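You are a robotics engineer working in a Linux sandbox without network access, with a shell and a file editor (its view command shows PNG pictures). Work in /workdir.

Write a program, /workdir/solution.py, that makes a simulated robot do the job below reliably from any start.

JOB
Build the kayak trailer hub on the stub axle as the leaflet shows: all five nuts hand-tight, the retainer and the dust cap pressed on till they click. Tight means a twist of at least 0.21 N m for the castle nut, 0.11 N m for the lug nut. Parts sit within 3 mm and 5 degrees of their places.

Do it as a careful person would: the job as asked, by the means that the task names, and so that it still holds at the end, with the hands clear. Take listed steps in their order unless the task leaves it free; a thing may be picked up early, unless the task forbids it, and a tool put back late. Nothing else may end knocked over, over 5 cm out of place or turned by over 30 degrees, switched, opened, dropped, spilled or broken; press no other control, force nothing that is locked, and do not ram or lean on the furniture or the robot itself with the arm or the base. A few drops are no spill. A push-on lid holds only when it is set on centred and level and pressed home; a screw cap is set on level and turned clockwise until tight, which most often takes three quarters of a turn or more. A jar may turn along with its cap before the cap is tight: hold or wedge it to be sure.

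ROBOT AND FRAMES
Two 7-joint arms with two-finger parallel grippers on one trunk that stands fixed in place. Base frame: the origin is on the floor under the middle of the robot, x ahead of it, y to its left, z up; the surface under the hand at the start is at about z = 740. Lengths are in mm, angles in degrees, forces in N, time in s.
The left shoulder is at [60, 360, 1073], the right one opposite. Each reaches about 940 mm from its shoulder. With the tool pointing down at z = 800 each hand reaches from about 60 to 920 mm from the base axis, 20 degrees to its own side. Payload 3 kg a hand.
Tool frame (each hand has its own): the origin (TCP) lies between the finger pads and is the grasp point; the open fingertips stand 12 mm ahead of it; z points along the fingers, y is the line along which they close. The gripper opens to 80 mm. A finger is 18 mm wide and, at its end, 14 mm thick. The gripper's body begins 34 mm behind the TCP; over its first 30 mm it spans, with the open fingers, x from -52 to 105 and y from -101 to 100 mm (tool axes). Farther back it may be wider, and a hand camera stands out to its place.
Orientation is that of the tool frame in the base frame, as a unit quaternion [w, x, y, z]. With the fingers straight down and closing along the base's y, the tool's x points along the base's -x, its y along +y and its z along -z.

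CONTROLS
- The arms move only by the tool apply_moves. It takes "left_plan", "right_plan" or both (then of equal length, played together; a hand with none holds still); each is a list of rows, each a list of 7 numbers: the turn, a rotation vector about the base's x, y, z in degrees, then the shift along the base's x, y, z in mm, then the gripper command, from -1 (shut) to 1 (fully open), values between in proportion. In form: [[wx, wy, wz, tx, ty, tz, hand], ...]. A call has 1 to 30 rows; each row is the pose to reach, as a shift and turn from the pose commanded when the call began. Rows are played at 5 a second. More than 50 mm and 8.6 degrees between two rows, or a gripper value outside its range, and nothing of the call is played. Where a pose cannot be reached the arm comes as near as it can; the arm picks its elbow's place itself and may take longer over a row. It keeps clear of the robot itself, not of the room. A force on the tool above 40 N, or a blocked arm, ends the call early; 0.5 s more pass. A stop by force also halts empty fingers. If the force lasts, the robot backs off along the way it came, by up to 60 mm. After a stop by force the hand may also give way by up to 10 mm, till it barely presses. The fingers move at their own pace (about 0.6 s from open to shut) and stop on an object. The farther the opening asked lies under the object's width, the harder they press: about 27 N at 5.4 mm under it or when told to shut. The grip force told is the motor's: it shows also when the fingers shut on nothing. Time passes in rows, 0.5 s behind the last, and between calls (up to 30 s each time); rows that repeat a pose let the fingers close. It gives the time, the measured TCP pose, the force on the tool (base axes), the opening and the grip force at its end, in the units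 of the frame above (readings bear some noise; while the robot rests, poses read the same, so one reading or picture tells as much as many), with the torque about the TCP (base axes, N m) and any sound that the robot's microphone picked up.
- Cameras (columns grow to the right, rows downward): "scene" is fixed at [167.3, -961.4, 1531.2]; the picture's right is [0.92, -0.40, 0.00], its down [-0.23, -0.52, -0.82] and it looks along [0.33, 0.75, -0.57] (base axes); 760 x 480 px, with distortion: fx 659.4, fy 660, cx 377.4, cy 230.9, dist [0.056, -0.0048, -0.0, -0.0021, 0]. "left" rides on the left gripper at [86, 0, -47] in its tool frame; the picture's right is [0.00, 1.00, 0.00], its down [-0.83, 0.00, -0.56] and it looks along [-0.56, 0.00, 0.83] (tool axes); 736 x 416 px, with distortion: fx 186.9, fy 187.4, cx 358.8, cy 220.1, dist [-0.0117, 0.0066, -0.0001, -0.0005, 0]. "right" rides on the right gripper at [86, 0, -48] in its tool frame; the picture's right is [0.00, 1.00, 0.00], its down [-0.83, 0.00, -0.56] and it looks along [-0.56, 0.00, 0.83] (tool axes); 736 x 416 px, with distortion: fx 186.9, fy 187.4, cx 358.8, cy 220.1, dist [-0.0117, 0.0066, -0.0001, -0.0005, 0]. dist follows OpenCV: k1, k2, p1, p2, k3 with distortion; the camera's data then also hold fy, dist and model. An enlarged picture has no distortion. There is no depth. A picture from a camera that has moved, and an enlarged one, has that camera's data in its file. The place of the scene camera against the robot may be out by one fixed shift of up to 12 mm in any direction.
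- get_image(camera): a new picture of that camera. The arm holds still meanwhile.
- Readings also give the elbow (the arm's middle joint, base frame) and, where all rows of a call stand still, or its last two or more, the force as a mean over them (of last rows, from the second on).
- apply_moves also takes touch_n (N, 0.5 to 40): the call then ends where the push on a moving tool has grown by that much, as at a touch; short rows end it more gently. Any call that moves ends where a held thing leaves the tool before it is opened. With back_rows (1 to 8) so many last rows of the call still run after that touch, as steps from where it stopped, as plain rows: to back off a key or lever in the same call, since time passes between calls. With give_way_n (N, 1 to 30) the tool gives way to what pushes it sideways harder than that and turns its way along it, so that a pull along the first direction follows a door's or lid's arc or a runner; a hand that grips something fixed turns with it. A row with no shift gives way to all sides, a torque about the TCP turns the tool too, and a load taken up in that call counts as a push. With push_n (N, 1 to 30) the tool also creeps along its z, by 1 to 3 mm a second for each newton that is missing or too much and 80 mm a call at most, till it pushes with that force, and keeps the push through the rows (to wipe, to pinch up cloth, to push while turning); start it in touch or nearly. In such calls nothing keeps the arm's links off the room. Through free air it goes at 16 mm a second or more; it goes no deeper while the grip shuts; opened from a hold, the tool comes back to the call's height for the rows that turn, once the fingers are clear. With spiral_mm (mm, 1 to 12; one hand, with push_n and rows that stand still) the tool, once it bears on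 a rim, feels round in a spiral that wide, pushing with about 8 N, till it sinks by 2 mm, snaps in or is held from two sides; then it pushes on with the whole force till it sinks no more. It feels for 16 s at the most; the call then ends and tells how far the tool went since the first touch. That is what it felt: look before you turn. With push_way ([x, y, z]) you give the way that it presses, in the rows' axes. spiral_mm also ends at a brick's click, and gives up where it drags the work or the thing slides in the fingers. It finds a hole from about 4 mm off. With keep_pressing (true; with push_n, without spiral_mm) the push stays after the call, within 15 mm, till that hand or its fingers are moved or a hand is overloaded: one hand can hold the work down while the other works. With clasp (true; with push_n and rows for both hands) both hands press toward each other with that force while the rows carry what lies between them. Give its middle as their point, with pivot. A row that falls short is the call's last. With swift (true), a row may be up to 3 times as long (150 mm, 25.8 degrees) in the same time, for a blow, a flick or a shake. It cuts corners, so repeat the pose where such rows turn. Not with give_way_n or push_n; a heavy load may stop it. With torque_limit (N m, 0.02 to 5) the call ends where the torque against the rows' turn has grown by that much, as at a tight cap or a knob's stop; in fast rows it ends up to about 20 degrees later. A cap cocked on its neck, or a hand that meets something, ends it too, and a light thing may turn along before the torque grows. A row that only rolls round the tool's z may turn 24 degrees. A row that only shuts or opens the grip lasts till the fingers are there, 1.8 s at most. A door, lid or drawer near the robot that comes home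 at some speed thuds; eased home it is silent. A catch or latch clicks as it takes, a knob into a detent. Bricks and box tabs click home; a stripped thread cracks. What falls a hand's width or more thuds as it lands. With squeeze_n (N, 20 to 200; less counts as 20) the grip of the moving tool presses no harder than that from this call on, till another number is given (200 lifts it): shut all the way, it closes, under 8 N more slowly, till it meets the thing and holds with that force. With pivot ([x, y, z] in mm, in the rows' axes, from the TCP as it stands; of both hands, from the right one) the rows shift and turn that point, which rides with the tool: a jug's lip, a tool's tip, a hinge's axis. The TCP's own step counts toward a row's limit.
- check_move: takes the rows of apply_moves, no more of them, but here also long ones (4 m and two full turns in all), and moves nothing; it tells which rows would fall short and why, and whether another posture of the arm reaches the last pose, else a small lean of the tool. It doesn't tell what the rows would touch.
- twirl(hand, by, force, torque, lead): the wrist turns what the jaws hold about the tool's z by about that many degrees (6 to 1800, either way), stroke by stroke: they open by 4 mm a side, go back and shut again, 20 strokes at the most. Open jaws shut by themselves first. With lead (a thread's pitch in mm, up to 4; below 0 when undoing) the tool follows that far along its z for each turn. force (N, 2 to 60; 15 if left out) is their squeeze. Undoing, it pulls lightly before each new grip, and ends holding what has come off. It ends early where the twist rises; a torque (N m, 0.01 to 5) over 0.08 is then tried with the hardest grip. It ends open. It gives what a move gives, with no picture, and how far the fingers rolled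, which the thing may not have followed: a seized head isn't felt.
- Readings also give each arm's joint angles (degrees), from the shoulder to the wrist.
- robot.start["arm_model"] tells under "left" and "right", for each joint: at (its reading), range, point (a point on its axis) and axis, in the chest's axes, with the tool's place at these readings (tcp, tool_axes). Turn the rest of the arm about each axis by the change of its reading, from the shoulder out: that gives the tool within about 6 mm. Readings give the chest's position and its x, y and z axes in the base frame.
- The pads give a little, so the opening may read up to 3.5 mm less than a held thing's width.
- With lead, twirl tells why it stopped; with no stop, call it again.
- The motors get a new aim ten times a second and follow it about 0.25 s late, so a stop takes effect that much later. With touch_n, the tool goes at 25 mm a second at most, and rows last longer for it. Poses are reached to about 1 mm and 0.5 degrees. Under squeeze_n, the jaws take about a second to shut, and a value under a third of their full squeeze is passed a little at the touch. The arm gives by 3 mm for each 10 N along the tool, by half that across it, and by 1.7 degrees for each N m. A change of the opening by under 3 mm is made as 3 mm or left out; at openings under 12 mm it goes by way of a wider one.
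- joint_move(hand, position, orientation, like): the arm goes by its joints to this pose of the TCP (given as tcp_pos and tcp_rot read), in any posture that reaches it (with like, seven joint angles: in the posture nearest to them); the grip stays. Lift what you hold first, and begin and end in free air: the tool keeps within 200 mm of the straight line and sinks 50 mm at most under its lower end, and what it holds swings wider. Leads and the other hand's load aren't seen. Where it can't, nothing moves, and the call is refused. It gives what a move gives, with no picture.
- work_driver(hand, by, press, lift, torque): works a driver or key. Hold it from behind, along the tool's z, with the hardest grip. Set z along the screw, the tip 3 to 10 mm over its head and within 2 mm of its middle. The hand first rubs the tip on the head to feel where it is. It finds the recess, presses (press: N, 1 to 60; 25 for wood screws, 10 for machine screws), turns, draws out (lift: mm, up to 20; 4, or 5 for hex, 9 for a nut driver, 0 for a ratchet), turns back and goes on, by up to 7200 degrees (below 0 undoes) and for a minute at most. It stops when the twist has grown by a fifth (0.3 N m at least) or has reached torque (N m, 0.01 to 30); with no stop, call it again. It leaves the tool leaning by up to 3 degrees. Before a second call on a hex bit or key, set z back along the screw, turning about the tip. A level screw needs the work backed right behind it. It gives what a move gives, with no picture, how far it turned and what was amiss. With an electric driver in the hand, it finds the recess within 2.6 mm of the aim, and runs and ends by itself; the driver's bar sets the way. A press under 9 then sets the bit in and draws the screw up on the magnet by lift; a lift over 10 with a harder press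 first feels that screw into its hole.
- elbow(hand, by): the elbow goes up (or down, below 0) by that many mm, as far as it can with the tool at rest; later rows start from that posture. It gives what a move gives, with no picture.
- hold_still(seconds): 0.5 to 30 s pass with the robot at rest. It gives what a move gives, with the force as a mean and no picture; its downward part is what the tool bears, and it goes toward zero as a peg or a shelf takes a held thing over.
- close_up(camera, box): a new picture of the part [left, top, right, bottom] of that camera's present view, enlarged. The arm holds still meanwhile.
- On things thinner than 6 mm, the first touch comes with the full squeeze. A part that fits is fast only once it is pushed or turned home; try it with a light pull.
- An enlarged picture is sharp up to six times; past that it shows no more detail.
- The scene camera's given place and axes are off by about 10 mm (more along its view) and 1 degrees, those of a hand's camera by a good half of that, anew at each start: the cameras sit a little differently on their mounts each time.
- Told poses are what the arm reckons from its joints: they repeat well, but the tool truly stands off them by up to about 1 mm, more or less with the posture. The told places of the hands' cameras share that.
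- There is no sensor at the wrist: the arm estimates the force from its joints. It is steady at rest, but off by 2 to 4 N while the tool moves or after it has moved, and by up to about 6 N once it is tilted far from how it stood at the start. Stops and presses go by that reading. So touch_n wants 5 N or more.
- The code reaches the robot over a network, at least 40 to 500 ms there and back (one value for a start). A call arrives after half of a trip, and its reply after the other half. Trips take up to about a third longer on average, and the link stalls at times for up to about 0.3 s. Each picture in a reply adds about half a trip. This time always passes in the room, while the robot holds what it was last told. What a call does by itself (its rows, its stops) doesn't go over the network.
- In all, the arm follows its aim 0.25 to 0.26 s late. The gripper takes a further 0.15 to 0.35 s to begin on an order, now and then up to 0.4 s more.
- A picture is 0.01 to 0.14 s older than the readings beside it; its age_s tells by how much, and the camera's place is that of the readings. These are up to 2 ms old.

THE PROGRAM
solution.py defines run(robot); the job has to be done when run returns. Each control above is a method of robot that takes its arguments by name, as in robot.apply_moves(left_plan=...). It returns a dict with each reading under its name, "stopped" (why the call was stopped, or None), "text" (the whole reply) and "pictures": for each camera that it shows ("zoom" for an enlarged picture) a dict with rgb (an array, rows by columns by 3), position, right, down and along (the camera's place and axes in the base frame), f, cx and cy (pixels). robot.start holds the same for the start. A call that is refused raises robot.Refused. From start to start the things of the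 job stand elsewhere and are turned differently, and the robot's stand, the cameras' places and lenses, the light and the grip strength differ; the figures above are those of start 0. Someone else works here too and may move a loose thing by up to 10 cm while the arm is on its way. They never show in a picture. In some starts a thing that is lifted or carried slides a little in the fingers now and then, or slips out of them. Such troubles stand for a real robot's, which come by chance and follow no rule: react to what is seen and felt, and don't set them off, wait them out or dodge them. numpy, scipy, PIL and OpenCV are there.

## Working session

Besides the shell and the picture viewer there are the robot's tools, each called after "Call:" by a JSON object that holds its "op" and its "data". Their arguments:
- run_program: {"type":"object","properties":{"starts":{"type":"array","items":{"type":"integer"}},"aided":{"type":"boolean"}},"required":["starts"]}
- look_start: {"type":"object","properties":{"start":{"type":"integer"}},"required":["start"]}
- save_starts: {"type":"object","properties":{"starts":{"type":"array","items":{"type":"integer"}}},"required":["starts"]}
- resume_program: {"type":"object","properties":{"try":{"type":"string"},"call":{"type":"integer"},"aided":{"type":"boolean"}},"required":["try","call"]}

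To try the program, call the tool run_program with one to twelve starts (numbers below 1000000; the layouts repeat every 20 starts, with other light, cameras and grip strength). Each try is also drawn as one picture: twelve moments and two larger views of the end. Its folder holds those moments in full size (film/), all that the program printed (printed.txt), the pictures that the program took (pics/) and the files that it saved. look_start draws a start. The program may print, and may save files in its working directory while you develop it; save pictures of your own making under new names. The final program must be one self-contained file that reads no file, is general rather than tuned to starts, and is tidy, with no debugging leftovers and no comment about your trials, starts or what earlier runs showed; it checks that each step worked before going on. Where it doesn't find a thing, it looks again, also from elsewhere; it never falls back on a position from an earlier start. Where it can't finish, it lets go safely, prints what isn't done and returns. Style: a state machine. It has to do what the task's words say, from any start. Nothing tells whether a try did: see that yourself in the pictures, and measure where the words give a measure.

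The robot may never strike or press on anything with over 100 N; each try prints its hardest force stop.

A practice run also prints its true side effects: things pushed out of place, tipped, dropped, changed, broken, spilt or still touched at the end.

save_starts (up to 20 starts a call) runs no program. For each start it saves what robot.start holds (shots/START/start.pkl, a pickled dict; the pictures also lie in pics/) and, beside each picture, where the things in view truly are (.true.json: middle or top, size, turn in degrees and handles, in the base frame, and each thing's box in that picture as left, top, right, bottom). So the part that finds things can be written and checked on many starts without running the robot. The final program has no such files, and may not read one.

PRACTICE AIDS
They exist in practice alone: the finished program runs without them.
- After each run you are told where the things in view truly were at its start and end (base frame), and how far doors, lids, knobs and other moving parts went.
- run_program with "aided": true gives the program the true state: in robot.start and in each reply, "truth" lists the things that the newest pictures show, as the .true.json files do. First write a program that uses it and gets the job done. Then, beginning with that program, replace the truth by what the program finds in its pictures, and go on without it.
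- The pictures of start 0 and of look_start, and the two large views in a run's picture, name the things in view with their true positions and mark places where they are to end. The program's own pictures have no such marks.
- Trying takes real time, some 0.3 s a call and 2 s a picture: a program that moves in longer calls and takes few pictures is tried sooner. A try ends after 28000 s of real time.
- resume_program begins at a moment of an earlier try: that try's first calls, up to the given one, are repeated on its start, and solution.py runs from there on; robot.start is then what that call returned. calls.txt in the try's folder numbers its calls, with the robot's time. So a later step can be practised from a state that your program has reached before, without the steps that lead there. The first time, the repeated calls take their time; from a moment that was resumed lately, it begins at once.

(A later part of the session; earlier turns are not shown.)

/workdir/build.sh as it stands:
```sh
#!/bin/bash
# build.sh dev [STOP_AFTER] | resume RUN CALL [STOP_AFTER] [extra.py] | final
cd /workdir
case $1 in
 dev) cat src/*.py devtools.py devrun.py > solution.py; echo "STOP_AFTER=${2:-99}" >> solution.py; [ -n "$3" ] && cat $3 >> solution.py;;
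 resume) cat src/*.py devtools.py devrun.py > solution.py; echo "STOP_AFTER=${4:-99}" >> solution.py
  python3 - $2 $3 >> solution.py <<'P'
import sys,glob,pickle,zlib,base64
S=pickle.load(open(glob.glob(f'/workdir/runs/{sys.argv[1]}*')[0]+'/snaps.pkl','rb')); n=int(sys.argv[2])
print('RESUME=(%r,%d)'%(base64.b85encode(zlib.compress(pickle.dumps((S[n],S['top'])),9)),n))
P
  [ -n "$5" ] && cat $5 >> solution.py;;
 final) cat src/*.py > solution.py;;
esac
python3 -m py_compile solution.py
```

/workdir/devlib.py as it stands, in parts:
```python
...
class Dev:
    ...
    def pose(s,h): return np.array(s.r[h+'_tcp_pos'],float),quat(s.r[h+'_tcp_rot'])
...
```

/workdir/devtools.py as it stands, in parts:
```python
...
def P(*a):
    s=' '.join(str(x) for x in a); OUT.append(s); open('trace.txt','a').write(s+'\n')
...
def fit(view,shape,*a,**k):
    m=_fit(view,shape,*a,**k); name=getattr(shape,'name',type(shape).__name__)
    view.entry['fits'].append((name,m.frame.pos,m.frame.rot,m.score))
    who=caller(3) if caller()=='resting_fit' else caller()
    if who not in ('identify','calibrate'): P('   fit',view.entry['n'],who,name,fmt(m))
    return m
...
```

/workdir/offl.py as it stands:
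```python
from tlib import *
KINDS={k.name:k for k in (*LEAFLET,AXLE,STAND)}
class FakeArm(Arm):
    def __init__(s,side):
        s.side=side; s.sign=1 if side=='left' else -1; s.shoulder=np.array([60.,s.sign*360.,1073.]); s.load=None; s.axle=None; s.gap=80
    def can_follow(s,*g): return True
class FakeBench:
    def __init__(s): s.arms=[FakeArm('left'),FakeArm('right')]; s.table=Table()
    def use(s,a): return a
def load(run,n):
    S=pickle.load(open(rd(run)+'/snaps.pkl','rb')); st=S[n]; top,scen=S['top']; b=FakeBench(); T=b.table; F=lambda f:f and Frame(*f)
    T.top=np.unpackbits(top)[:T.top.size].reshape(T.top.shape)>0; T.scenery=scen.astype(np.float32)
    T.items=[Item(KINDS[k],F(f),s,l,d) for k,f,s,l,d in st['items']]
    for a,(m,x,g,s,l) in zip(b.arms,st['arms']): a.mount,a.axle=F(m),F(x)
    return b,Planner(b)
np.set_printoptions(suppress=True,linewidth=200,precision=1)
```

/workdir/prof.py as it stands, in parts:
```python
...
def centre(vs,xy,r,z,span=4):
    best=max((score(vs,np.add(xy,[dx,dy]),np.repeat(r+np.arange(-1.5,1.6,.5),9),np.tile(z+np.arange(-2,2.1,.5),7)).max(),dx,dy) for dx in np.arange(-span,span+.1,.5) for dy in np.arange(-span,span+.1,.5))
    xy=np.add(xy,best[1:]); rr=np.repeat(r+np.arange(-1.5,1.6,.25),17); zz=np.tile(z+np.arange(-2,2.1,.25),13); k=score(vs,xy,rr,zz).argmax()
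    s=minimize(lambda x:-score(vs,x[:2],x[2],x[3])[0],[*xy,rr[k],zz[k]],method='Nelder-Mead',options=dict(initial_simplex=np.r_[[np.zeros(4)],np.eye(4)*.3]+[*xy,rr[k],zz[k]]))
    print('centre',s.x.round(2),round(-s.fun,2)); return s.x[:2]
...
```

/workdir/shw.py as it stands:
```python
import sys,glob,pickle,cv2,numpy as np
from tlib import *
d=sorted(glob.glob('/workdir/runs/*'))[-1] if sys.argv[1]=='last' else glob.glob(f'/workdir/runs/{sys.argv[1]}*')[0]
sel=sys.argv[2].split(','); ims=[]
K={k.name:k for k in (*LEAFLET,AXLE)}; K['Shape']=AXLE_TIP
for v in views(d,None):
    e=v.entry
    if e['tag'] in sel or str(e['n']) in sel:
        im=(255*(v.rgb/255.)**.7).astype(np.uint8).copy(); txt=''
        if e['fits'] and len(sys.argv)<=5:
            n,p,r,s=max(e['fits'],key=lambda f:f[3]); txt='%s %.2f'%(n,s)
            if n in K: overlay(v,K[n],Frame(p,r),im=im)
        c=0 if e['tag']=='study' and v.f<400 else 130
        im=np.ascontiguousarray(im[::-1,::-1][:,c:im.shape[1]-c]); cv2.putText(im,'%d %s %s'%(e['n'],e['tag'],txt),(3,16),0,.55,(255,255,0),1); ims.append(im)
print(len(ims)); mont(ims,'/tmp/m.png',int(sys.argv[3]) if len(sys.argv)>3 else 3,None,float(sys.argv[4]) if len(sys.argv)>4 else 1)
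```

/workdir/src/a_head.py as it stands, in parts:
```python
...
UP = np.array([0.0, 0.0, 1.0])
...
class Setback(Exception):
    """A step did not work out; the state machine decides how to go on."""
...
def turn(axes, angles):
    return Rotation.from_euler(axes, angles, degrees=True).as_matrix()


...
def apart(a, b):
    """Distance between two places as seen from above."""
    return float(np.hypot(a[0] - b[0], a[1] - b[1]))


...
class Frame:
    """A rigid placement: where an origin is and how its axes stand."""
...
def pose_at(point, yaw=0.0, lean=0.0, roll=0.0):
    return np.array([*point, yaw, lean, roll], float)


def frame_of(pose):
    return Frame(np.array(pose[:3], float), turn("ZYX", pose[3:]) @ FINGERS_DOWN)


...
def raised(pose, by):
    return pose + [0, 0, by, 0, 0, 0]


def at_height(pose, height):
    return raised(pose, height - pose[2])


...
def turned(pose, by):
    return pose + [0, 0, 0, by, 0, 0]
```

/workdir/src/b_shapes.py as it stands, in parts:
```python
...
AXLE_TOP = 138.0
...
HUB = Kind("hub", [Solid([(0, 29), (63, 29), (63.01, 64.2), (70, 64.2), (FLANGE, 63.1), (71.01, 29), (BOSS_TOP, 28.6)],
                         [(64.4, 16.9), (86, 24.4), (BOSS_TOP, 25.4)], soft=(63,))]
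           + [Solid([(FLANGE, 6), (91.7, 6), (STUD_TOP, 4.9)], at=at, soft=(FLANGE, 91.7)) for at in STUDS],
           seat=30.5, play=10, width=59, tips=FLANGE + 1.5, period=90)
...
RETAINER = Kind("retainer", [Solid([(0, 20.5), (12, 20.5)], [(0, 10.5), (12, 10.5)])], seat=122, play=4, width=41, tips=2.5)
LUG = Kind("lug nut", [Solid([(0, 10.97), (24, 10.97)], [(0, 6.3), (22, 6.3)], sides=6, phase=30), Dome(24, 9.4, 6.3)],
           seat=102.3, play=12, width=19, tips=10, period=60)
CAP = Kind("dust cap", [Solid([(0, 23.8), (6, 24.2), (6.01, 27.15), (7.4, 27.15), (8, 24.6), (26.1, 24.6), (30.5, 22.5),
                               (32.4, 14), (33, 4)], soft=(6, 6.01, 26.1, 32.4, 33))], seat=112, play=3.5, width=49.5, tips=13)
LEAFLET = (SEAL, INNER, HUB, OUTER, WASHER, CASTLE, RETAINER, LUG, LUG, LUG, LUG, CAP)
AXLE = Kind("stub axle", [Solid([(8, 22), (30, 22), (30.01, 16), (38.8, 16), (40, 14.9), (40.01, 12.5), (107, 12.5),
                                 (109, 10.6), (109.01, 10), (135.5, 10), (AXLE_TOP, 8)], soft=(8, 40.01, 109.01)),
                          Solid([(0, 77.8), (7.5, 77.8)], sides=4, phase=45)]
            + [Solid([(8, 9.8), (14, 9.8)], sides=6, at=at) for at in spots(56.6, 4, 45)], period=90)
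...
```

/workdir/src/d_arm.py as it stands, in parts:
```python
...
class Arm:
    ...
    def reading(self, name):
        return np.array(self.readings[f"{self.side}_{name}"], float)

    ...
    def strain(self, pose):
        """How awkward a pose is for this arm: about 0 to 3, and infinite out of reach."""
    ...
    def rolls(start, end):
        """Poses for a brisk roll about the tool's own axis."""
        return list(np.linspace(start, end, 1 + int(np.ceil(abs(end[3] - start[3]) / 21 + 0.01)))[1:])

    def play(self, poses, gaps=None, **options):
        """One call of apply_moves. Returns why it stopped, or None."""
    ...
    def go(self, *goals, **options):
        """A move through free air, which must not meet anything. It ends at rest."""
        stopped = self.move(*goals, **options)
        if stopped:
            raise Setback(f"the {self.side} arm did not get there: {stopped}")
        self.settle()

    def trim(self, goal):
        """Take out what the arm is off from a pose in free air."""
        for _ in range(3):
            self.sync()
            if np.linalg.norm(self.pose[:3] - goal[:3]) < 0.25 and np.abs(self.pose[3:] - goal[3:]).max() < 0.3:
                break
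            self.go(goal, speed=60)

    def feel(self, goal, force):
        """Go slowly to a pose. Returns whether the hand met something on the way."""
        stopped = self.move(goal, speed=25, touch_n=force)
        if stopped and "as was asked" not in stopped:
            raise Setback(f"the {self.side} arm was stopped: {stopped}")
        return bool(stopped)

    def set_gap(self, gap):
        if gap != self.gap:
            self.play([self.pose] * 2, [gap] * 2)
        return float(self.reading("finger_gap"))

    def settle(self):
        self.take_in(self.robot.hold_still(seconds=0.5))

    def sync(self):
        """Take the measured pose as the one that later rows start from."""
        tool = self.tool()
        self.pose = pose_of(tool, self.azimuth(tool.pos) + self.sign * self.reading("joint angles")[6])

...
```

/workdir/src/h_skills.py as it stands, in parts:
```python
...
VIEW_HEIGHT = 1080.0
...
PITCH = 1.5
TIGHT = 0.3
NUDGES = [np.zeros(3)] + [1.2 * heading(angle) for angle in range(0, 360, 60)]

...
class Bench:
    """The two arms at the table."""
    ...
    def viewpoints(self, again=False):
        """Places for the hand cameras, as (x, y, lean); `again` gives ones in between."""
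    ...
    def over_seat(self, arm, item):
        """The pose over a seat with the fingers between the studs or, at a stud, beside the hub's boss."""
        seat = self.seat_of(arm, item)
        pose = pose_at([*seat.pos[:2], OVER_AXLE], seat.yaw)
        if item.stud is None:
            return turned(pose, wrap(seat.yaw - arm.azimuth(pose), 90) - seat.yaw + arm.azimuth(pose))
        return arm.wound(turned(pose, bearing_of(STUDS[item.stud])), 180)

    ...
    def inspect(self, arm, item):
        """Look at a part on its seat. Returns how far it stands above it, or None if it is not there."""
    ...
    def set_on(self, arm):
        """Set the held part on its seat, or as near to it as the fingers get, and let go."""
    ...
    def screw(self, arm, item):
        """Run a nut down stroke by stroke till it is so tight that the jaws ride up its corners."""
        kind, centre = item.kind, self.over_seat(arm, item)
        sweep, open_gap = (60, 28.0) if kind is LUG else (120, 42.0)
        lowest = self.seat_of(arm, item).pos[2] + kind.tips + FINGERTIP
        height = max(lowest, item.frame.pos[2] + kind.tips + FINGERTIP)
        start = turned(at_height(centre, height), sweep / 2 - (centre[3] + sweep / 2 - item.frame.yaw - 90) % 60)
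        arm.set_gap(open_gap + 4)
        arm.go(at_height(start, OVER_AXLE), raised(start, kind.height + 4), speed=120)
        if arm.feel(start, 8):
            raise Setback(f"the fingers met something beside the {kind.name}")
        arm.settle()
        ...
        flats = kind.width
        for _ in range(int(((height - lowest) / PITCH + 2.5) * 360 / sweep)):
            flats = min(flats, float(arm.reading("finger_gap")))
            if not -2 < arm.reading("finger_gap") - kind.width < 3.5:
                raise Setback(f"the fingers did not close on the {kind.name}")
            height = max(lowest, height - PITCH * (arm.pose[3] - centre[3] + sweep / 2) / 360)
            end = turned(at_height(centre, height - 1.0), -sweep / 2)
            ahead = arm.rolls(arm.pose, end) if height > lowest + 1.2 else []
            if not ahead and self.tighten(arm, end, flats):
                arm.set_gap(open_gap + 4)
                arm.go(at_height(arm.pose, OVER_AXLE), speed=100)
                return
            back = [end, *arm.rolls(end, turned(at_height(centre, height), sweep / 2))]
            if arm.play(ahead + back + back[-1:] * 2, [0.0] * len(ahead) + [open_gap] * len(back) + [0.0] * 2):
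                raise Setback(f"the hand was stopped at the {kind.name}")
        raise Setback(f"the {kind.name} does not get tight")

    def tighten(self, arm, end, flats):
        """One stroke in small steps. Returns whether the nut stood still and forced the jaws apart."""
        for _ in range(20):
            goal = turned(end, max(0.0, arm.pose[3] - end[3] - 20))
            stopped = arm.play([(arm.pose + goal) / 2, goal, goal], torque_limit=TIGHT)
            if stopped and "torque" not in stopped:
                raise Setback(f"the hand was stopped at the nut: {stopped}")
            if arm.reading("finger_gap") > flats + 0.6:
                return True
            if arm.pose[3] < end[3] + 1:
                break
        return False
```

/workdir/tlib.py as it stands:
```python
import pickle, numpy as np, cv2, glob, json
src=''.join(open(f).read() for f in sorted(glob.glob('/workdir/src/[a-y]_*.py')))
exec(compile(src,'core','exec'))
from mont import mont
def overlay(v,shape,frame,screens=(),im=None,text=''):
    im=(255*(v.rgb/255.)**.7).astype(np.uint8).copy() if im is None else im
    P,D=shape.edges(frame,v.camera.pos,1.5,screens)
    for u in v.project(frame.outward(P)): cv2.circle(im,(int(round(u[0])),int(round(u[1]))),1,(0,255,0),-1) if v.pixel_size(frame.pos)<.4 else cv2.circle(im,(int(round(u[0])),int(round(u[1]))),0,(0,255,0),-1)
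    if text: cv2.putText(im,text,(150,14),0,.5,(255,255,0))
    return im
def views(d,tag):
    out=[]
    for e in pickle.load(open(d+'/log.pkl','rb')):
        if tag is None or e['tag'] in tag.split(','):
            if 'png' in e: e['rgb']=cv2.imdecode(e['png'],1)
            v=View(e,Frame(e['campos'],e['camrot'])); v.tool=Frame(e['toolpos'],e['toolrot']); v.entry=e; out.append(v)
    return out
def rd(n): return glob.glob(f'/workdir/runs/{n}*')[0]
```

```bash
cd /workdir && cat runs/031_start0/trace.txt | cut -c1-140 | sed 's/stopped in row.*/STOP/'; grep -n "torque grew" runs/025_start0/trace.txt | cut -c1-150
```

```text
SECURE call 497 t 556.8 castle nut
   fit 0 sight_hub hub [651.34  -1.16 770.03] tilt 0.1 yaw 2.4 score 0.56
   fit 1 inspect castle nut [650.2   -0.37 861.81] tilt 0.5 yaw -28.0 score 0.67
   inspect castle nut high 8.06 off [ 0.12 -0.12]
      TRUE taper bearing [650.0, 0.0, 850.0] yaw -109.0 tilt 180 [842.0, 858.0]
      TRUE alloy wheel hub [651.0, -1.0, 818.0] yaw -178.0 tilt 1 [770.0, 865.0]
      TRUE spindle washer [650.0, 0.0, 860.0] yaw -43.0 tilt 0 [857.0, 862.0]
      TRUE castle nut [650.0, 0.0, 871.0] yaw 92.0 tilt 0 [861.0, 880.0]
   trim [-0.98  0.45  0.09  0.38 -0.06  0.1 ] [ 26.  38.   6.  93.  -4.  50. -28.]
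   step t 639.6 p [650.1, -0.3, 874.0] yaw 42.8 F [2.4, -1.8, 2.4] T [-0.04, 0.26, -0.12] gap 29.6  
   step t 640.8 p [650.1, -0.3, 874.0] yaw 22.8 F [2.5, -0.1, 2.1] T [-0.23, 0.28, 0.01] gap 29.6  
   step t 641.9 p [650.1, -0.3, 873.9] yaw 2.5 F [4.4, -0.8, 0.2] T [-0.1, 0.2, 0.03] gap 29.6  
   step t 643.1 p [650.1, -0.3, 873.8] yaw -17.4 F [2.1, 0.1, 1.0] T [-0.11, 0.05, -0.04] gap 29.6  
   step t 644.2 p [650.1, -0.2, 873.6] yaw -37.2 F [2.6, 0.0, 2.1] T [-0.23, 0.34, -0.01] gap 29.6  
   step t 645.4 p [650.1, -0.2, 873.6] yaw -57.4 F [3.5, 0.0, 1.4] T [-0.2, 0.24, -0.06] gap 29.6  
   step t 649.9 p [650.3, -0.0, 873.7] yaw 42.5 F [3.0, -0.5, 2.2] T [0.09, 0.27, 0.05] gap 29.6  
   step t 651.0 p [650.3, -0.1, 873.6] yaw 22.6 F [3.1, -1.4, 2.8] T [0.02, 0.07, -0.02] gap 29.6  
   step t 652.2 p [650.4, -0.2, 873.5] yaw 2.7 F [0.7, -1.6, 6.3] T [-0.03, 0.01, 0.07] gap 29.6  
   step t 653.4 p [650.4, -0.3, 873.5] yaw -17.1 F [0.5, -1.2, 3.1] T [0.0, -0.08, 0.19] gap 29.6  
   play t 654.5 p [650.4, -0.4, 873.4] yaw -33.5 F [1.9, 0.2, 0.3] T [0.02, 0.15, -0.29] gap 29.6  STOP
   play t 655.4 p [650.4, -0.4, 873.4] yaw -34.8 F [0.8, 0.5, -0.5] T [0.0, 0.04, -0.37] gap 29.6  STOP
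   play t 656.2 p [650.4, -0.5, 873.4] yaw -36.4 F [-0.5, -0.6, -0.2] T [-0.16, 0.19, -0.28] gap 29.6  STOP
   play t 657.1 p [650.5, -0.5, 873.4] yaw -38.5 F [0.9, 1.0, -0.7] T [-0.16, 0.31, -0.37] gap 29.6  STOP
   play t 658.0 p [650.5, -0.6, 873.4] yaw -40.3 F [0.9, 1.9, -0.2] T [-0.22, 0.18, -0.46] gap 29.6  STOP
   play t 658.8 p [650.5, -0.6, 873.3] yaw -41.2 F [0.2, 0.1, 0.2] T [-0.09, 0.2, -0.21] gap 29.6  STOP
   play t 659.6 p [650.5, -0.7, 873.3] yaw -42.2 F [1.1, 2.3, 0.2] T [-0.21, 0.32, -0.32] gap 29.6  STOP
   play t 660.5 p [650.5, -0.7, 873.3] yaw -43.1 F [-0.4, 0.5, 0.0] T [-0.03, 0.36, -0.24] gap 29.6  STOP
   play t 661.4 p [650.5, -0.7, 873.3] yaw -44.4 F [-0.3, 0.9, -1.3] T [0.04, 0.27, -0.39] gap 29.6  STOP
   play t 662.3 p [650.6, -0.7, 873.3] yaw -45.6 F [-1.2, 0.6, 0.5] T [-0.19, -0.07, -0.27] gap 29.6  STOP
   play t 663.1 p [650.6, -1.0, 873.3] yaw -46.8 F [-0.2, 1.3, 0.1] T [-0.19, 0.13, -0.52] gap 29.6  STOP
   play t 664.0 p [650.6, -1.0, 873.3] yaw -48.1 F [-1.0, -0.2, 0.4] T [-0.13, 0.07, -0.43] gap 29.6  STOP
   play t 665.1 p [650.5, -1.0, 873.3] yaw -49.3 F [0.9, 1.6, -1.3] T [-0.14, 0.18, -0.44] gap 29.6  STOP
   play t 666.0 p [650.6, -1.0, 873.3] yaw -50.1 F [1.1, 1.0, -1.0] T [-0.07, 0.09, -0.36] gap 29.6  STOP
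   play t 666.9 p [650.6, -1.1, 873.3] yaw -51.1 F [0.4, 0.7, -1.1] T [0.04, 0.08, -0.35] gap 29.6  STOP
   play t 667.8 p [650.6, -1.1, 873.3] yaw -52.0 F [-0.1, -0.5, 0.1] T [0.08, 0.14, -0.31] gap 29.6  STOP
   play t 672.5 p [649.9, -0.2, 872.7] yaw 63.3 F [-0.6, 0.7, -0.7] T [-0.03, -0.02, 0.26] gap 29.6  STOP
   play t 673.3 p [649.9, -0.2, 872.7] yaw 62.4 F [-1.0, 0.0, 0.7] T [0.16, -0.03, -0.4] gap 29.6  STOP
   play t 674.2 p [649.9, -0.2, 872.7] yaw 60.6 F [0.9, 2.6, 0.0] T [-0.2, 0.2, -0.4] gap 29.6  STOP
   play t 675.0 p [650.0, 0.0, 872.7] yaw 59.6 F [1.4, 1.4, -0.1] T [-0.02, -0.15, -0.35] gap 29.6  STOP
   play t 675.9 p [650.1, 0.3, 872.7] yaw 59.1 F [1.5, 3.6, 0.1] T [-0.25, 0.18, 0.04] gap 29.6  STOP
   play t 676.7 p [650.2, 0.4, 872.7] yaw 58.2 F [0.9, 3.9, -0.8] T [-0.35, 0.57, -0.09] gap 29.6  STOP
   play t 677.6 p [650.8, 0.8, 872.7] yaw 57.6 F [1.6, 1.5, 0.5] T [-0.02, 0.38, 0.11] gap 29.6  STOP
   play t 678.4 p [651.0, 1.0, 872.7] yaw 56.1 F [1.6, 0.8, -0.5] T [-0.08, 0.17, 0.04] gap 29.6  STOP
   play t 679.3 p [650.8, 0.9, 872.6] yaw 54.8 F [0.1, 2.7, -0.5] T [-0.05, 0.15, 0.37] gap 29.6  STOP
   play t 680.1 p [651.2, 1.3, 872.6] yaw 53.9 F [3.4, 2.8, 0.0] T [-0.18, 0.26, 0.32] gap 29.6  STOP
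   play t 681.0 p [650.9, 0.9, 872.6] yaw 52.5 F [-2.2, -0.3, 0.9] T [-0.15, 0.11, 0.2] gap 30.0  STOP
   play t 681.9 p [651.5, 1.7, 872.6] yaw 52.0 F [1.3, 2.4, 0.2] T [-0.09, 0.03, 0.18] gap 30.0  STOP
   play t 682.7 p [651.4, 1.6, 872.6] yaw 51.2 F [0.5, 2.0, 0.0] T [-0.06, 0.23, 0.25] gap 30.0  STOP
   play t 683.5 p [652.1, 2.4, 872.7] yaw 51.6 F [1.0, 2.7, -0.1] T [-0.1, 0.08, 0.45] gap 29.6  STOP
   play t 684.4 p [652.3, 2.6, 872.8] yaw 49.5 F [2.7, 4.7, -0.1] T [-0.2, -0.07, 0.19] gap 30.0  STOP
   play t 685.2 p [652.4, 2.7, 872.9] yaw 48.6 F [2.8, 2.3, -0.4] T [0.0, 0.19, 0.3] gap 30.4  STOP
   fit 2 sight_hub hub [650.42  -0.88 770.13] tilt 0.0 yaw 1.1 score 0.71
   fit 3 inspect castle nut [649.73  -0.53 853.99] tilt 0.2 yaw 22.8 score 0.73
   inspect castle nut high 0.24 off [-0.36 -0.28]
      TRUE taper bearing [650.0, 0.0, 842.0] yaw -118.0 tilt 180 [835.0, 850.0]
      TRUE alloy wheel hub [650.0, 0.0, 817.0] yaw -179.0 tilt 0 [771.0, 864.0]
      TRUE spindle washer [650.0, 0.0, 852.0] yaw -132.0 tilt 0 [850.0, 854.0]
      TRUE castle nut [650.0, 0.0, 863.0] yaw 83.0 tilt 0 [854.0, 872.0]
99:   play t 669.9 p [650.4, -0.5, 874.7] yaw -36.7 F [0.6, 0.9, -1.2] T [-0.1, -0.06, 0.0] gap 29.6  stopped in row 12 (right hand): the torque grew 
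100:   play t 671.2 p [650.2, -0.6, 874.5] yaw -54.4 F [0.3, 0.5, -0.4] T [0.02, 0.17, -0.39] gap 29.6  stopped in row 3 (right hand): the torque grew
```

```bash
cd /workdir && for r in 026 027 028; do echo == $r; sed -n '/^def EXPERIMENT/,$p' runs/${r}_start0/solution.py; cut -c1-130 runs/${r}_start0/trace.txt | grep -v "hub\b" | head -24; done
```

```text
== 026
def EXPERIMENT(b):
    B=b.bench; a=B.arms[1]; it=b.mounted
    def tr(tag):
        a.robot.get_image(camera='right'); P(tag,[(t['name'][:9],t['centre'],t['tilt']) for t in a.robot.truth if apart(t['centre'],a.axle.pos)<6 and t['centre'][2]>800])
    over=B.over_seat(a,it); a.go(over); a.sync(); p0=a.pose.copy()
    for d in ([0,0,0],[.3,0,0],[.3,0,0],[.3,0,0],[-.3,0,0],[-.3,0,0],[-.3,0,0],[-.3,0,0],[0,.4,0],[0,.4,0],[0,-.4,0],[0,-.4,0],[0,0,-.5],[0,0,-.5],[0,0,-3],[0,0,-3],[0,0,6]):
        a.play([shifted(a.pose,d)]); e1=a.reading('tcp_pos')-a.pose[:3]; a.settle(); e2=a.reading('tcp_pos')-a.pose[:3]; a.settle(); e3=a.reading('tcp_pos')-a.pose[:3]
        P(d,e1.round(2),e2.round(2),e3.round(2))
    tr('before'); a.set_gap(72); g=at_height(over,a.axle.pos[2]+HUB.seat+HUB.tips+12+2); a.go(raised(g,20)); a.feel(g,8); a.settle(); a.trim(g)
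    a.set_gap(0); show(a,'grip'); tr('gripped')
    a.go(turned(g,25),g); tr('turned')
    a.go(*[shifted(g,1.0*heading(k)) for k in range(0,720,45)],g); tr('circled')
    a.set_gap(72); tr('open'); a.go(over)
[0, 0, 0] [ 0.   0.  -0.1] [ 0.  -0.1 -0.1] [ 0.   0.  -0.1]
[0.3, 0, 0] [ 0.4 -0.5 -0.1] [ 0.4 -0.5  0. ] [ 0.4 -0.5 -0.1]
[0.3, 0, 0] [ 0.1 -0.5 -0.1] [ 0.1 -0.5 -0.1] [ 0.1 -0.5 -0.1]
[0.3, 0, 0] [-0.2 -0.4 -0.1] [-0.2 -0.4 -0.1] [-0.2 -0.5 -0.1]
[-0.3, 0, 0] [ 0.1 -0.4 -0.1] [ 0.1 -0.4 -0.1] [ 0.1 -0.4 -0.1]
[-0.3, 0, 0] [ 0.4 -0.5 -0.1] [ 0.4 -0.5 -0.1] [ 0.4 -0.5 -0.1]
[-0.3, 0, 0] [ 0.7 -0.5 -0.1] [ 0.7 -0.5 -0.1] [ 0.7 -0.5 -0.1]
[-0.3, 0, 0] [ 0.1 -0.2  0. ] [ 0.1 -0.3 -0.1] [ 0.1 -0.3 -0.1]
[0, 0.4, 0] [ 0.1 -0.7 -0.1] [ 0.1 -0.7 -0.1] [ 0.1 -0.7 -0.1]
[0, 0.4, 0] [ 0.1 -1.1 -0.1] [ 0.1 -1.1 -0.1] [ 0.1 -1.1 -0.1]
[0, -0.4, 0] [ 0.1 -0.7 -0.1] [ 0.1 -0.7 -0.1] [ 0.1 -0.7 -0.1]
[0, -0.4, 0] [ 0.1 -0.2 -0.1] [ 0.1 -0.3 -0.1] [ 0.1 -0.3 -0.1]
[0, 0, -0.5] [ 0.1 -0.3  0.4] [ 0.1 -0.3  0.4] [ 0.1 -0.3  0.4]
[0, 0, -0.5] [-0.4 -1.  -0.1] [-0.4 -0.9 -0.1] [-0.4 -0.9 -0.1]
[0, 0, -3] [-0.1 -0.9 -0.8] [ 0.  -0.8 -0.4] [ 0.  -0.8 -0.5]
[0, 0, -3] [-0.4 -0.9  0.3] [-0.3 -0.9  0.4] [-0.3 -0.9  0.4]
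[0, 0, 6] [ 0.1 -0.9  0.4] [ 0.  -0.9  0. ] [ 0.  -0.9  0.1]
before [('taper bea', [650.0, 0.0, 852.0], 180), ('alloy whe', [651.0, -1.0, 818.0], 1)]
   trim [ 0.22  0.65 -0.25 -0.3  -0.34 -0.12] [ 22.  40.  11.  93. -10.  47.  36.]
   grip t 492.7 p [650.3, 0.0, 856.5] yaw 1.4 F [-0.1, -1.5, -0.4] T [0.0, 0.08, 0.03] gap 58.1  
gripped [('taper bea', [650.0, 0.0, 852.0], 180), ('alloy whe', [651.0, 0.0, 818.0], 1)]
turned [('taper bea', [650.0, 0.0, 852.0], 180), ('alloy whe', [651.0, 0.0, 818.0], 1)]
circled [('taper bea', [650.0, 0.0, 852.0], 180), ('alloy whe', [650.0, 0.0, 818.0], 1)]
open [('taper bea', [650.0, 0.0, 852.0], 180), ('alloy whe', [650.0, 0.0, 818.0], 1)]
== 027
def EXPERIMENT(b):
    B=b.bench; a=B.arms[1]; it=b.mounted
    def tr(tag):
        a.robot.get_image(camera='right'); P(tag,[(t['name'][:9],t['centre'],t['yaw'],t['tilt']) for t in a.robot.truth if apart(t['centre'],a.axle.pos)<6 and t['centre'][2]>800],a.reading('tcp_pos'),a.reading('wrist_force'))
    over=B.over_seat(a,it); a.go(over); a.sync()
    seat=B.seat_of(a,B.table.find(HUB)[0]); v=a.look(seat.outward(FLANGE*UP),62,'hub'); m=fit(v,HUB,[seat],(1.5,1.5,1),[2,2,2,2,2,5],[(AXLE,a.axle)]); P(np.degrees(m.frame.axis[:2]))
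    a.look(seat.outward(80*UP),30,'bore')
    goal=raised(over,-20); aim=goal.copy()
    for k in range(5):
        a.move(raised(aim,4),aim,speed=25); a.settle(); e=a.reading('tcp_pos')-goal[:3]; P('repeat',e.round(2)); aim=shifted(aim,-e)
    a.sync()
    a.set_gap(72); g=at_height(over,a.axle.pos[2]+HUB.seat+HUB.tips+12+2); a.go(raised(g,20)); a.feel(g,8); a.settle(); a.sync(); a.go(g)
    a.set_gap(0); tr('gripped')
    a.go(turned(g,25)); tr('turned'); a.go(g)
    for k in range(0,360,45):
        a.go(shifted(g,2.5*heading(k))); tr('circ %d'%k)
    a.go(g); 
    for z in (3,5,8):
        a.go(raised(g,z)); tr('lift %d'%z)
    a.go(g); tr('down')
    a.set_gap(72); tr('open'); a.go(over); a.look(seat.outward(80*UP),30,'bore')
[ 0.82865318 -0.08290899]
repeat [ 0.02 -0.25 -0.7 ]
repeat [ 0.32 -0.05  0.5 ]
repeat [-0.58  0.55  0.1 ]
repeat [ 0.52 -0.35 -0.4 ]
repeat [-0.38  0.05  0.2 ]
gripped [('taper bea', [650.0, 0.0, 852.0], -109.0, 180), ('alloy whe', [651.0, 0.0, 818.0], -178.0, 1)] [650.1  -0.  856.8] [ 0.2
turned [('taper bea', [650.0, 0.0, 852.0], -109.0, 180), ('alloy whe', [651.0, 0.0, 818.0], -153.0, 1)] [650.   -0.1 856.8] [ 0.8 
circ 0 [('taper bea', [651.0, 0.0, 852.0], -109.0, 179), ('alloy whe', [651.0, 0.0, 818.0], -178.0, 2)] [651.  -0. 857.] [-6.2 -2.
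circ 45 [('taper bea', [651.0, 0.0, 852.0], -109.0, 179), ('alloy whe', [651.0, 0.0, 818.0], -178.0, 2)] [650.9   0.3 857. ] [-4.7
circ 90 [('taper bea', [651.0, 0.0, 852.0], -109.0, 179), ('alloy whe', [651.0, 0.0, 818.0], -178.0, 1)] [650.6   0.5 857. ] [-0.9
circ 135 [('taper bea', [651.0, 0.0, 852.0], -109.0, 179), ('alloy whe', [650.0, 0.0, 818.0], -178.0, 0)] [649.2   0.1 856.9] [ 1.
circ 180 [('taper bea', [651.0, 0.0, 852.0], -109.0, 179), ('alloy whe', [650.0, 0.0, 818.0], -178.0, 0)] [648.8  -0.2 856.9] [ 2.
circ 225 [('taper bea', [651.0, 0.0, 852.0], -109.0, 179), ('alloy whe', [650.0, 0.0, 818.0], -178.0, 0)] [648.6  -0.6 856.9] [ 1.
circ 270 [('taper bea', [651.0, 0.0, 852.0], -109.0, 179), ('alloy whe', [650.0, -1.0, 818.0], -178.0, 0)] [649.2  -1.1 856.9] [-0
circ 315 [('taper bea', [651.0, 0.0, 852.0], -109.0, 179), ('alloy whe', [651.0, -1.0, 818.0], -178.0, 1)] [650.5  -0.9 857. ] [-3
lift 3 [('taper bea', [651.0, 0.0, 852.0], -109.0, 179), ('alloy whe', [651.0, 0.0, 818.0], -178.0, 1)] [649.8  -0.2 857.4] [-0.2 
lift 5 [('taper bea', [651.0, 0.0, 852.0], -109.0, 179), ('alloy whe', [651.0, 0.0, 820.0], -178.0, 1)] [650.   -0.3 859.6] [-0.3 
lift 8 [('taper bea', [651.0, 0.0, 852.0], -109.0, 179), ('alloy whe', [651.0, 0.0, 823.0], -178.0, 1)] [649.9  -0.4 862.1] [-0.9 
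down [('taper bea', [651.0, 0.0, 852.0], -109.0, 179), ('alloy whe', [651.0, 0.0, 818.0], -178.0, 1)] [650.1  -0.3 856.7] [ 0.4 -0
open [('taper bea', [651.0, 0.0, 852.0], -109.0, 179), ('alloy whe', [651.0, 0.0, 818.0], -178.0, 1)] [650.1  -0.3 856.8] [ 0.6 -0
== 028
def EXPERIMENT(b):
    B=b.bench; a=B.arms[1]; it=b.mounted
    def tr(tag):
        a.robot.get_image(camera='right'); P(tag,[(t['name'][:9],t['centre'],t['yaw'],t['tilt'],t['foot_top_z']) for t in a.robot.truth if apart(t['centre'],a.axle.pos)<6 and t['centre'][2]>820],a.reading('tcp_pos'),a.reading('wrist_force'))
    over=B.over_seat(a,it); a.go(over); a.sync()
    a.set_gap(23); g=at_height(over,874); a.go(g); a.sync(); a.go(g)
    for k in range(14):
        a.play([raised(a.pose,-.6)]*3); P(a.pose[2].round(2),a.reading('tcp_pos'),a.reading('wrist_force'))
    tr('pressed'); a.go(over)
    seat=B.seat_of(a,it); B.inspect(a,it)
    # finger corners
    a.set_gap(22); p=pose_at([*seat.pos[:2],880],over[3],30); ax=frame_of(p); c=ax.outward(np.array([-9.,0,12])); c2=ax.outward(np.array([9.,0,12])); c=c if c[2]<c2[2] else c2
    p=shifted(p,[*(seat.pos[:2]-c[:2]),0]); a.go(raised(p,30),p); a.sync(); a.go(p); a.feel(raised(p,-8),6)
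    for k in range(12):
        a.play([raised(a.pose,-1.2)]*3); P('corner z %.2f'%(a.reading('tcp_pos')[2]-tip_drop(30)),a.reading('tcp_pos'),a.reading('wrist_force'))
        if a.reading('wrist_force')[2]>12: break
    tr('corner'); a.go(raised(a.pose,50)); B.inspect(a,it)
873.4 [650.4   0.2 872.8] [-0.1  0.5  0.4]
872.8 [650.4   0.2 872.9] [-0.1  0.6  0.5]
872.2 [650.4   0.4 871.9] [0.2 0.8 0.4]
871.6 [650.3   0.4 871.9] [0.1 0.7 0.4]
871.0 [650.3   0.4 871.7] [0.  0.7 2.5]
870.4 [650.3   0.4 871.7] [0.  0.7 2.7]
869.8 [650.3   0.4 871.1] [0.3 0.3 3.9]
869.2 [650.3   0.4 871.1] [-0.5 -0.3  5.5]
868.6 [650.3   0.4 871.1] [-0.6 -0.1  5.4]
868.0 [650.3   0.4 871. ] [-1.3 -0.6  7.3]
867.4 [650.4   0.5 870.6] [-1.5 -1.   7.9]
866.8 [650.4   0.5 870.6] [-1.6 -0.8  8. ]
866.2 [650.3   0.5 870.6] [-0.3  0.9  8.1]
865.6 [650.3   0.5 870.6] [-1.   0.5  9.9]
pressed [('taper bea', [650.0, 0.0, 851.0], -109.0, 179, [843.0, 859.0])] [650.3   0.5 870.6] [-1.   0.5  9.9]
   fit 1 inspect outer bearing [649.95  -0.34 843.9 ] tilt 0.4 yaw 2.3 score 0.76
   inspect outer bearing high 9.15 off [-0.13 -0.09]
      TRUE taper bearing [650.0, 0.0, 851.0] yaw -109.0 tilt 179 [843.0, 859.0]
corner z 858.21 [647.9  -0.8 873.1] [0.5 0.1 4.6]
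corner z 858.21 [647.9  -0.8 873.1] [-0.1 -0.3  6.6]
corner z 858.11 [648.   -0.8 873. ] [-0.6 -0.9  8.4]
corner z 858.01 [648.2  -0.7 872.9] [-2.5 -1.8 12.8]
corner [('taper bea', [651.0, 0.0, 850.0], -109.0, 179, [843.0, 858.0])] [648.2  -0.7 872.9] [-2.5 -1.8 12.8]
   fit 3 inspect outer bearing [649.83  -0.33 843.73] tilt 0.5 yaw 2.3 score 0.75
```

```bash
cd /workdir && python3 - <<'E'
def sub(p,a,b):
    s=open(p).read(); assert s.count(a)==1,(p,a,s.count(a)); open(p,'w').write(s.replace(a,b))
sub('src/h_skills.py','''        """One stroke in small steps. Returns whether the nut stood still and forced the jaws apart."""
        for _ in range(20):
            goal = turned(end, max(0.0, arm.pose[3] - end[3] - 20))
            stopped = arm.play([(arm.pose + goal) / 2, goal, goal], torque_limit=TIGHT)
            if stopped and "torque" not in stopped:
                raise Setback(f"the hand was stopped at the nut: {stopped}")
            if arm.reading("finger_gap") > flats + 0.6:
                return True
            if arm.pose[3] < end[3] + 1:
                break
        return False
''','''        """One stroke in small steps. Returns whether the nut is tight: it holds out against the
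        twist three times in a row, or it stands still and forces the jaws apart."""
        stops = 0
        while stops or arm.pose[3] > end[3] + 1:
            goal = turned(end, max(-10.0, arm.pose[3] - end[3] - 20) if stops else max(0.0, arm.pose[3] - end[3] - 20))
            stopped = arm.play([(arm.pose + goal) / 2, goal, goal], torque_limit=twist)
            if stopped and "torque" not in stopped:
                raise Setback(f"the hand was stopped at the nut: {stopped}")
            stops = stops + 1 if stopped else 0
            if stops == 3 or arm.reading("finger_gap") > flats + 0.6:
                return True
        return False
''')
sub('src/h_skills.py','def tighten(self, arm, end, flats):','def tighten(self, arm, end, twist, flats):')
sub('src/h_skills.py','self.tighten(arm, end, flats)','self.tighten(arm, end, twist, flats)')
sub('src/h_skills.py','sweep, open_gap = (60, 28.0) if kind is LUG else (120, 42.0)','sweep, open_gap, twist = (60, 28.0, 0.3) if kind is LUG else (120, 42.0, 0.38)')
sub('src/h_skills.py','TIGHT = 0.3\n','')
sub('src/h_skills.py','"""Run a nut down stroke by stroke till it is so tight that the jaws ride up its corners."""','"""Run a nut down stroke by stroke till it is tight."""')
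sub('src/h_skills.py','back = [end, *arm.rolls(end, turned(at_height(centre, height), sweep / 2))]','end = end if ahead else arm.pose\n            back = [end, *arm.rolls(end, turned(at_height(centre, height), end[3] - centre[3] + sweep))]')
E
cat > x1.py <<'E'
def EXPERIMENT(b):
    B=b.bench; a=B.arms[1]; it=b.mounted
    def tr(tag):
        a.robot.get_image(camera='right'); P(tag,[(t['name'][:5],t['centre'][2],t['yaw'],t['tilt']) for t in a.robot.truth if apart(t['centre'],a.axle.pos)<6 and t['centre'][2]>800],a.reading('tcp_pos'),a.reading('wrist_force'))
    over=B.over_seat(a,it); a.go(over); a.sync()
    a.set_gap(72); g=at_height(over,a.axle.pos[2]+HUB.seat+HUB.tips+12); a.go(raised(g,20)); a.feel(g,8); a.settle(); a.sync(); a.go(g)
    a.set_gap(0); tr('gripped')
    for z in (8,11,13,15,17,15,12,9,6,3,0):
        a.go(raised(g,z),speed=30); tr('lift %d'%z)
    a.set_gap(72); tr('open'); a.go(over)
E
./build.sh resume 025 381 99 x1.py
```

```text
(no output)
```

Call:
{"op": "resume_program", "data": {"try": "025_start0", "call": 381, "aided": true}}

```text
start 0: the program ran to its end; ended at 466 s after 52 calls; force stops 0; side effects: none; picture: runs/032_start0/film.png
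truly, at the start (base frame, mm): grease seal middle [546.0, 26.0, 744.0], turned 7.0 degrees; taper bearing middle [715.0, 290.0, 748.0], turned 172.0 degrees; taper bearing middle [516.0, -139.0, 747.0], turned -81.0 degrees; alloy wheel hub middle [727.0, 133.0, 786.0], turned -176.0 degrees; spindle washer middle [788.0, -14.0, 760.0], turned -75.0 degrees; castle nut middle [607.0, -116.0, 749.0], turned 156.0 degrees; blue nut retainer middle [568.0, -327.0, 746.0], turned -53.0 degrees; lug nut middle [545.0, 162.0, 749.0], turned -27.0 degrees; lug nut middle [650.0, 409.0, 749.0], turned -144.0 degrees; lug nut middle [566.0, -250.0, 749.0], turned 76.0 degrees; lug nut middle [645.0, -245.0, 749.0], turned -25.0 degrees; dust cap middle [461.0, 14.0, 756.0], turned 127.0 degrees
truly, at the end (base frame, mm): taper bearing middle [650.0, 0.0, 853.0], turned -109.0 degrees; alloy wheel hub middle [651.0, 0.0, 818.0], turned -177.0 degrees; spindle washer middle [771.0, 329.0, 742.0], turned -48.0 degrees; castle nut middle [607.0, -116.0, 749.0], turned 156.0 degrees; blue nut retainer middle [568.0, -327.0, 746.0], turned -53.0 degrees; lug nut middle [545.0, 162.0, 749.0], turned -27.0 degrees; lug nut middle [650.0, 409.0, 749.0], turned -144.0 degrees; lug nut middle [566.0, -250.0, 749.0], turned 76.0 degrees; lug nut middle [645.0, -245.0, 749.0], turned -25.0 degrees; dust cap middle [461.0, 14.0, 756.0], turned 127.0 degrees; washer stand middle [788.0, -14.0, 752.0], turned -75.0 degrees; leaflet middle [946.0, 18.0, 873.0], turned -90.0 degrees
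step 3 calls 433 real 51 cpu 1
```

```bash
cd /workdir && cat runs/032_start0/trace.txt | cut -c1-170
```

```text
gripped [('taper', 852.0, -109.0, 180), ('alloy', 818.0, -178.0, 1)] [650.2  -0.1 854.6] [ 0.5  0.  -1.3]
lift 8 [('taper', 852.0, -109.0, 180), ('alloy', 822.0, -178.0, 1)] [650.4  -0.1 859.3] [-0.6  0.3 -9. ]
lift 11 [('taper', 852.0, -109.0, 180), ('alloy', 826.0, -178.0, 1)] [650.5  -0.4 862.5] [-0.2  0.7 -8.1]
lift 13 [('taper', 852.0, -109.0, 180), ('alloy', 827.0, -178.0, 1)] [650.5  -0.5 863.7] [-0.8 -0.1 -8.6]
lift 15 [('taper', 853.0, -109.0, 179), ('alloy', 828.0, -178.0, 1)] [650.3  -0.1 865.1] [ -1.    0.3 -11.6]
lift 17 [('taper', 857.0, -109.0, 179), ('alloy', 831.0, -178.0, 1)] [650.5  -0.2 868.4] [ 0.4  0.1 -9. ]
lift 15 [('taper', 855.0, -109.0, 179), ('alloy', 830.0, -178.0, 1)] [650.5  -0.4 866.7] [ 0.6 -0.1 -9.3]
lift 12 [('taper', 853.0, -109.0, 179), ('alloy', 827.0, -178.0, 1)] [650.6  -0.3 863.8] [ 0.  -0.4 -8.6]
lift 9 [('taper', 853.0, -109.0, 179), ('alloy', 824.0, -178.0, 1)] [650.4  -0.5 861.1] [ 0.9 -0.3 -7.6]
lift 6 [('taper', 853.0, -109.0, 179), ('alloy', 821.0, -178.0, 1)] [650.8  -0.5 858. ] [-0.1 -0.6 -8.4]
lift 3 [('taper', 853.0, -109.0, 179), ('alloy', 818.0, -178.0, 1)] [650.9  -0.2 854.8] [-1.3 -0.5 -7. ]
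lift 0 [('taper', 853.0, -109.0, 179), ('alloy', 818.0, -178.0, 1)] [650.8  -0.1 854.7] [-2.  -0.7  2. ]
open [('taper', 853.0, -109.0, 179), ('alloy', 818.0, -177.0, 0)] [650.4  -0.3 854.3] [-0.7 -0.2  0. ]
```

```bash
cd /workdir && cat > x1.py <<'E'
def EXPERIMENT(b):
    B=b.bench; a=B.arms[1]; it=b.errand.item
    def tr(tag):
        a.robot.get_image(camera='right'); P(tag,[(t['name'][:5],t['centre'],t['yaw'],t['tilt']) for t in a.robot.truth if apart(t['centre'],a.axle.pos)<6 and t['centre'][2]>800],a.reading('tcp_pos'),a.reading('wrist_force'))
    def low(arm,above):
        goal=raised(above,-3-(AXLE_TOP-BOTTOM)); arm.feel(goal,6); arm.settle(); arm.trim(goal); tr('low')
    B.lower_ring=low
    B.set_on(a); tr('after'); P(B.inspect(a,it))
BOTTOM=122
E
./build.sh resume 025 359 99 x1.py
```

```text
(no output)
```

Call:
{"op": "resume_program", "data": {"try": "025_start0", "call": 359, "aided": true}}

```text
start 0: the program ran to its end; ended at 429 s after 32 calls; force stops 0; side effects: none; picture: runs/033_start0/film.png
truly, at the start (base frame, mm): grease seal middle [546.0, 26.0, 744.0], turned 7.0 degrees; taper bearing middle [715.0, 290.0, 748.0], turned 172.0 degrees; taper bearing middle [516.0, -139.0, 747.0], turned -81.0 degrees; alloy wheel hub middle [727.0, 133.0, 786.0], turned -176.0 degrees; spindle washer middle [788.0, -14.0, 760.0], turned -75.0 degrees; castle nut middle [607.0, -116.0, 749.0], turned 156.0 degrees; blue nut retainer middle [568.0, -327.0, 746.0], turned -53.0 degrees; lug nut middle [545.0, 162.0, 749.0], turned -27.0 degrees; lug nut middle [650.0, 409.0, 749.0], turned -144.0 degrees; lug nut middle [566.0, -250.0, 749.0], turned 76.0 degrees; lug nut middle [645.0, -245.0, 749.0], turned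 -25.0 degrees; dust cap middle [461.0, 14.0, 756.0], turned 127.0 degrees
truly, at the end (base frame, mm): taper bearing middle [650.0, 0.0, 850.0], turned -109.0 degrees; alloy wheel hub middle [651.0, 0.0, 818.0], turned -178.0 degrees; spindle washer middle [771.0, 329.0, 742.0], turned -48.0 degrees; castle nut middle [607.0, -116.0, 749.0], turned 156.0 degrees; blue nut retainer middle [568.0, -327.0, 746.0], turned -53.0 degrees; lug nut middle [545.0, 162.0, 749.0], turned -27.0 degrees; lug nut middle [650.0, 409.0, 749.0], turned -144.0 degrees; lug nut middle [566.0, -250.0, 749.0], turned 76.0 degrees; lug nut middle [645.0, -245.0, 749.0], turned -25.0 degrees; dust cap middle [461.0, 14.0, 756.0], turned 127.0 degrees; washer stand middle [788.0, -14.0, 752.0], turned -75.0 degrees; leaflet middle [946.0, 18.0, 873.0], turned -90.0 degrees
step 3 calls 391 real 18 cpu 1
```

```bash
cd /workdir && cat runs/033_start0/trace.txt | cut -c1-190
```

```text
   fit 0 in_hand outer bearing [650.45   0.28 913.14] tilt 0.5 yaw -27.7 score 0.72
   held [-0.86 -0.08 23.36] [0.3 0.1] gap 45.6
   trim [-0.22  0.29 -0.21 -0.07  0.23 -0.11] [21. 36. 13. 93. -9. 53. 35.]
   trim [-0.22  0.19  0.09 -0.07  0.23  0.  ] [ 21.  38.  12.  93. -10.  51.  35.]
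low [('taper', [650.0, 0.0, 869.0], -109.0, 180), ('alloy', [651.0, 0.0, 818.0], -178.0, 1)] [649.    0.  885.2] [ 0.7  0.  -1.1]
   let go t 424.3 p [649.2, -0.2, 884.8] yaw 1.9 F [0.8, 1.1, -0.5] T [-0.13, 0.21, -0.25] gap 55.5  
after [('taper', [650.0, 0.0, 850.0], -109.0, 176), ('alloy', [651.0, 0.0, 818.0], -178.0, 1)] [649.1  -0.4 929.8] [ 0.4 -1.2 -2.5]
   fit 1 sight_hub hub [650.85  -0.73 770.93] tilt 0.1 yaw 2.0 score 0.60
   fit 2 inspect outer bearing [649.59  -0.63 842.84] tilt 4.3 yaw 0.9 score 0.74
   inspect outer bearing high 8.09 off [-0.49 -0.38]
      TRUE taper bearing [650.0, 0.0, 850.0] yaw -109.0 tilt 176 [840.0, 860.0]
      TRUE alloy wheel hub [651.0, 0.0, 818.0] yaw -178.0 tilt 1 [771.0, 865.0]
8.085189634130188
```

```bash
cd /workdir && cat > t_.py <<'E'
from offl import *
b,p=load('025',589); T=b.table
B=Bench.__new__(Bench); B.table=T; B.arms=b.arms
for again in (0,1):
    for x,y,lean in B.viewpoints(again):
        arm=b.arms[int(y<0)]; cam=frame_of(pose_at([0,0,0],0,lean))@arm.mount; pose=pose_at(np.array([x,y,VIEW_HEIGHT])-cam.pos,0,lean)
        axis = frame_of(pose).axis; wrist = pose[:3] - 207.0 * axis - arm.shoulder
        print(again,x,round(y),lean,pose[:3],'%.1f'%arm.strain(pose), '%.0f'%np.hypot(wrist @ axis, np.linalg.norm(np.cross(wrist, axis)) - 88.0))
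E
python3 t_.py
```

```text
0 420 110 20 [ 487.6  107.4 1008.5] 0.8 500
0 535 110 15 [ 608.5  107.4 1014.7] 0.6 590
0 650 110 10 [ 729.   107.4 1021.3] 1.1 683
0 420 -110 20 [ 484.3 -109.4 1006.5] 0.8 496
0 535 -110 15 [ 605.5 -109.4 1012.4] 0.6 586
0 650 -110 10 [ 726.1 -109.4 1018.8] 1.0 679
0 420 380 20 [ 487.6  377.4 1008.5] 0.4 446
0 535 380 15 [ 608.5  377.4 1014.7] 0.3 543
0 650 380 10 [ 729.   377.4 1021.3] 0.2 641
0 420 -380 20 [ 484.3 -379.4 1006.5] 0.4 442
0 535 -380 15 [ 605.5 -379.4 1012.4] 0.3 539
0 650 -380 10 [ 726.1 -379.4 1018.8] 0.2 637
1 475 1 18 [ 545.    -1.6 1010.9] 0.8 593
1 595 1 12 [ 671.9   -1.6 1018.6] 1.2 682
1 670 1 5 [ 753.8   -1.6 1028.4] inf 730
1 475 245 18 [ 545.   242.4 1010.9] 0.5 504
1 595 245 12 [ 671.9  242.4 1018.6] 0.3 603
1 670 245 5 [ 753.8  242.4 1028.4] 0.4 656
1 475 -245 18 [ 541.8 -244.4 1008.8] 0.5 500
1 595 -245 12 [ 668.9 -244.4 1016.2] 0.3 599
1 670 -245 5 [ 751.1 -244.4 1025.6] 0.4 652
1 475 428 18 [ 545.   425.7 1010.9] 0.4 496
1 595 428 12 [ 671.9  425.7 1018.6] 0.3 596
1 670 428 5 [ 753.8  425.7 1028.4] 0.3 650
1 475 -432 18 [ 541.8 -431.  1008.8] 0.4 493
1 595 -432 12 [ 668.9 -431.  1016.2] 0.3 593
1 670 -432 5 [ 751.1 -431.  1025.6] 0.2 647
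```

```bash
cd /workdir && cat > t_.py <<'E'
from offl import *
b,p=load('025',589)
for run in ('024','025','030'):
  for v in views(rd(run),'inspect'):
    e=v.entry; name,pos,rot,sc=e['fits'][0]; k=KINDS[name]; ax=b.arms[e['side']=='right'].axle
    nxt=LEAFLET[LEAFLET.index(k)+1] if k not in (RETAINER,) else CAP
    if k is LUG: continue
    screens=[(o,Frame(ax.pos+o.seat*UP)) for o in LEAFLET[:LEAFLET.index(k)]]+[(k,Frame(pos,rot)),(AXLE,ax)]
    kind=nxt; middle=Frame(ax.pos+(kind.seat+kind.play/2)*UP)
    turns = ([turn("z", yaw) for yaw in np.arange(-kind.period / 2, kind.period / 2, 7.5)] if kind.period else [np.eye(3)] + [turn("zyz", [-way, 8, way]) for way in range(0, 360, 60)])
    m=fit(v, kind, [middle @ Frame(np.zeros(3), r) for r in turns], (1.5, 1.5, kind.play / 2 + 2),[1.5, 1.5, 3, 4, 4, 8], screens, tries=5)
    print(run,e['n'],name,'%.2f'%sc,'-> absent',nxt.name,'%.2f'%m.score,m.frame.pos-ax.pos-kind.seat*UP,'%.0f'%m.frame.tilt)
E
python3 t_.py; python3 shw.py 025 inspect 4 .62
```

```text
024 41 grease seal 0.92 -> absent inner bearing 0.42 [-0.3  1.6 -2.8] 6
024 45 inner bearing 0.81 -> absent hub 0.04 [ 0.4 -0.7 10.4] 1
024 52 hub 0.76 -> absent outer bearing 0.66 [-2.5 -1.3  2.9] 2
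025 0 hub 0.80 -> absent outer bearing 0.67 [ 1.  -1.8 -1.2] 6
025 9 outer bearing 0.73 -> absent washer 0.68 [ 2.2 -0.2  1.7] 0
025 14 washer 0.84 -> absent castle nut 0.26 [ 1.8  0.3 -1.2] 1
025 22 castle nut 0.68 -> absent retainer 0.32 [ 0.8 -0.3 -0.1] 5
025 24 castle nut 0.70 -> absent retainer 0.18 [-1.8 -1.3 -2.4] 6
025 29 retainer 0.82 -> absent dust cap 0.38 [-2.5 -0.9  1.2] 2
025 31 retainer 0.82 -> absent dust cap 0.37 [-2.5 -0.5  0.2] 2
7
```

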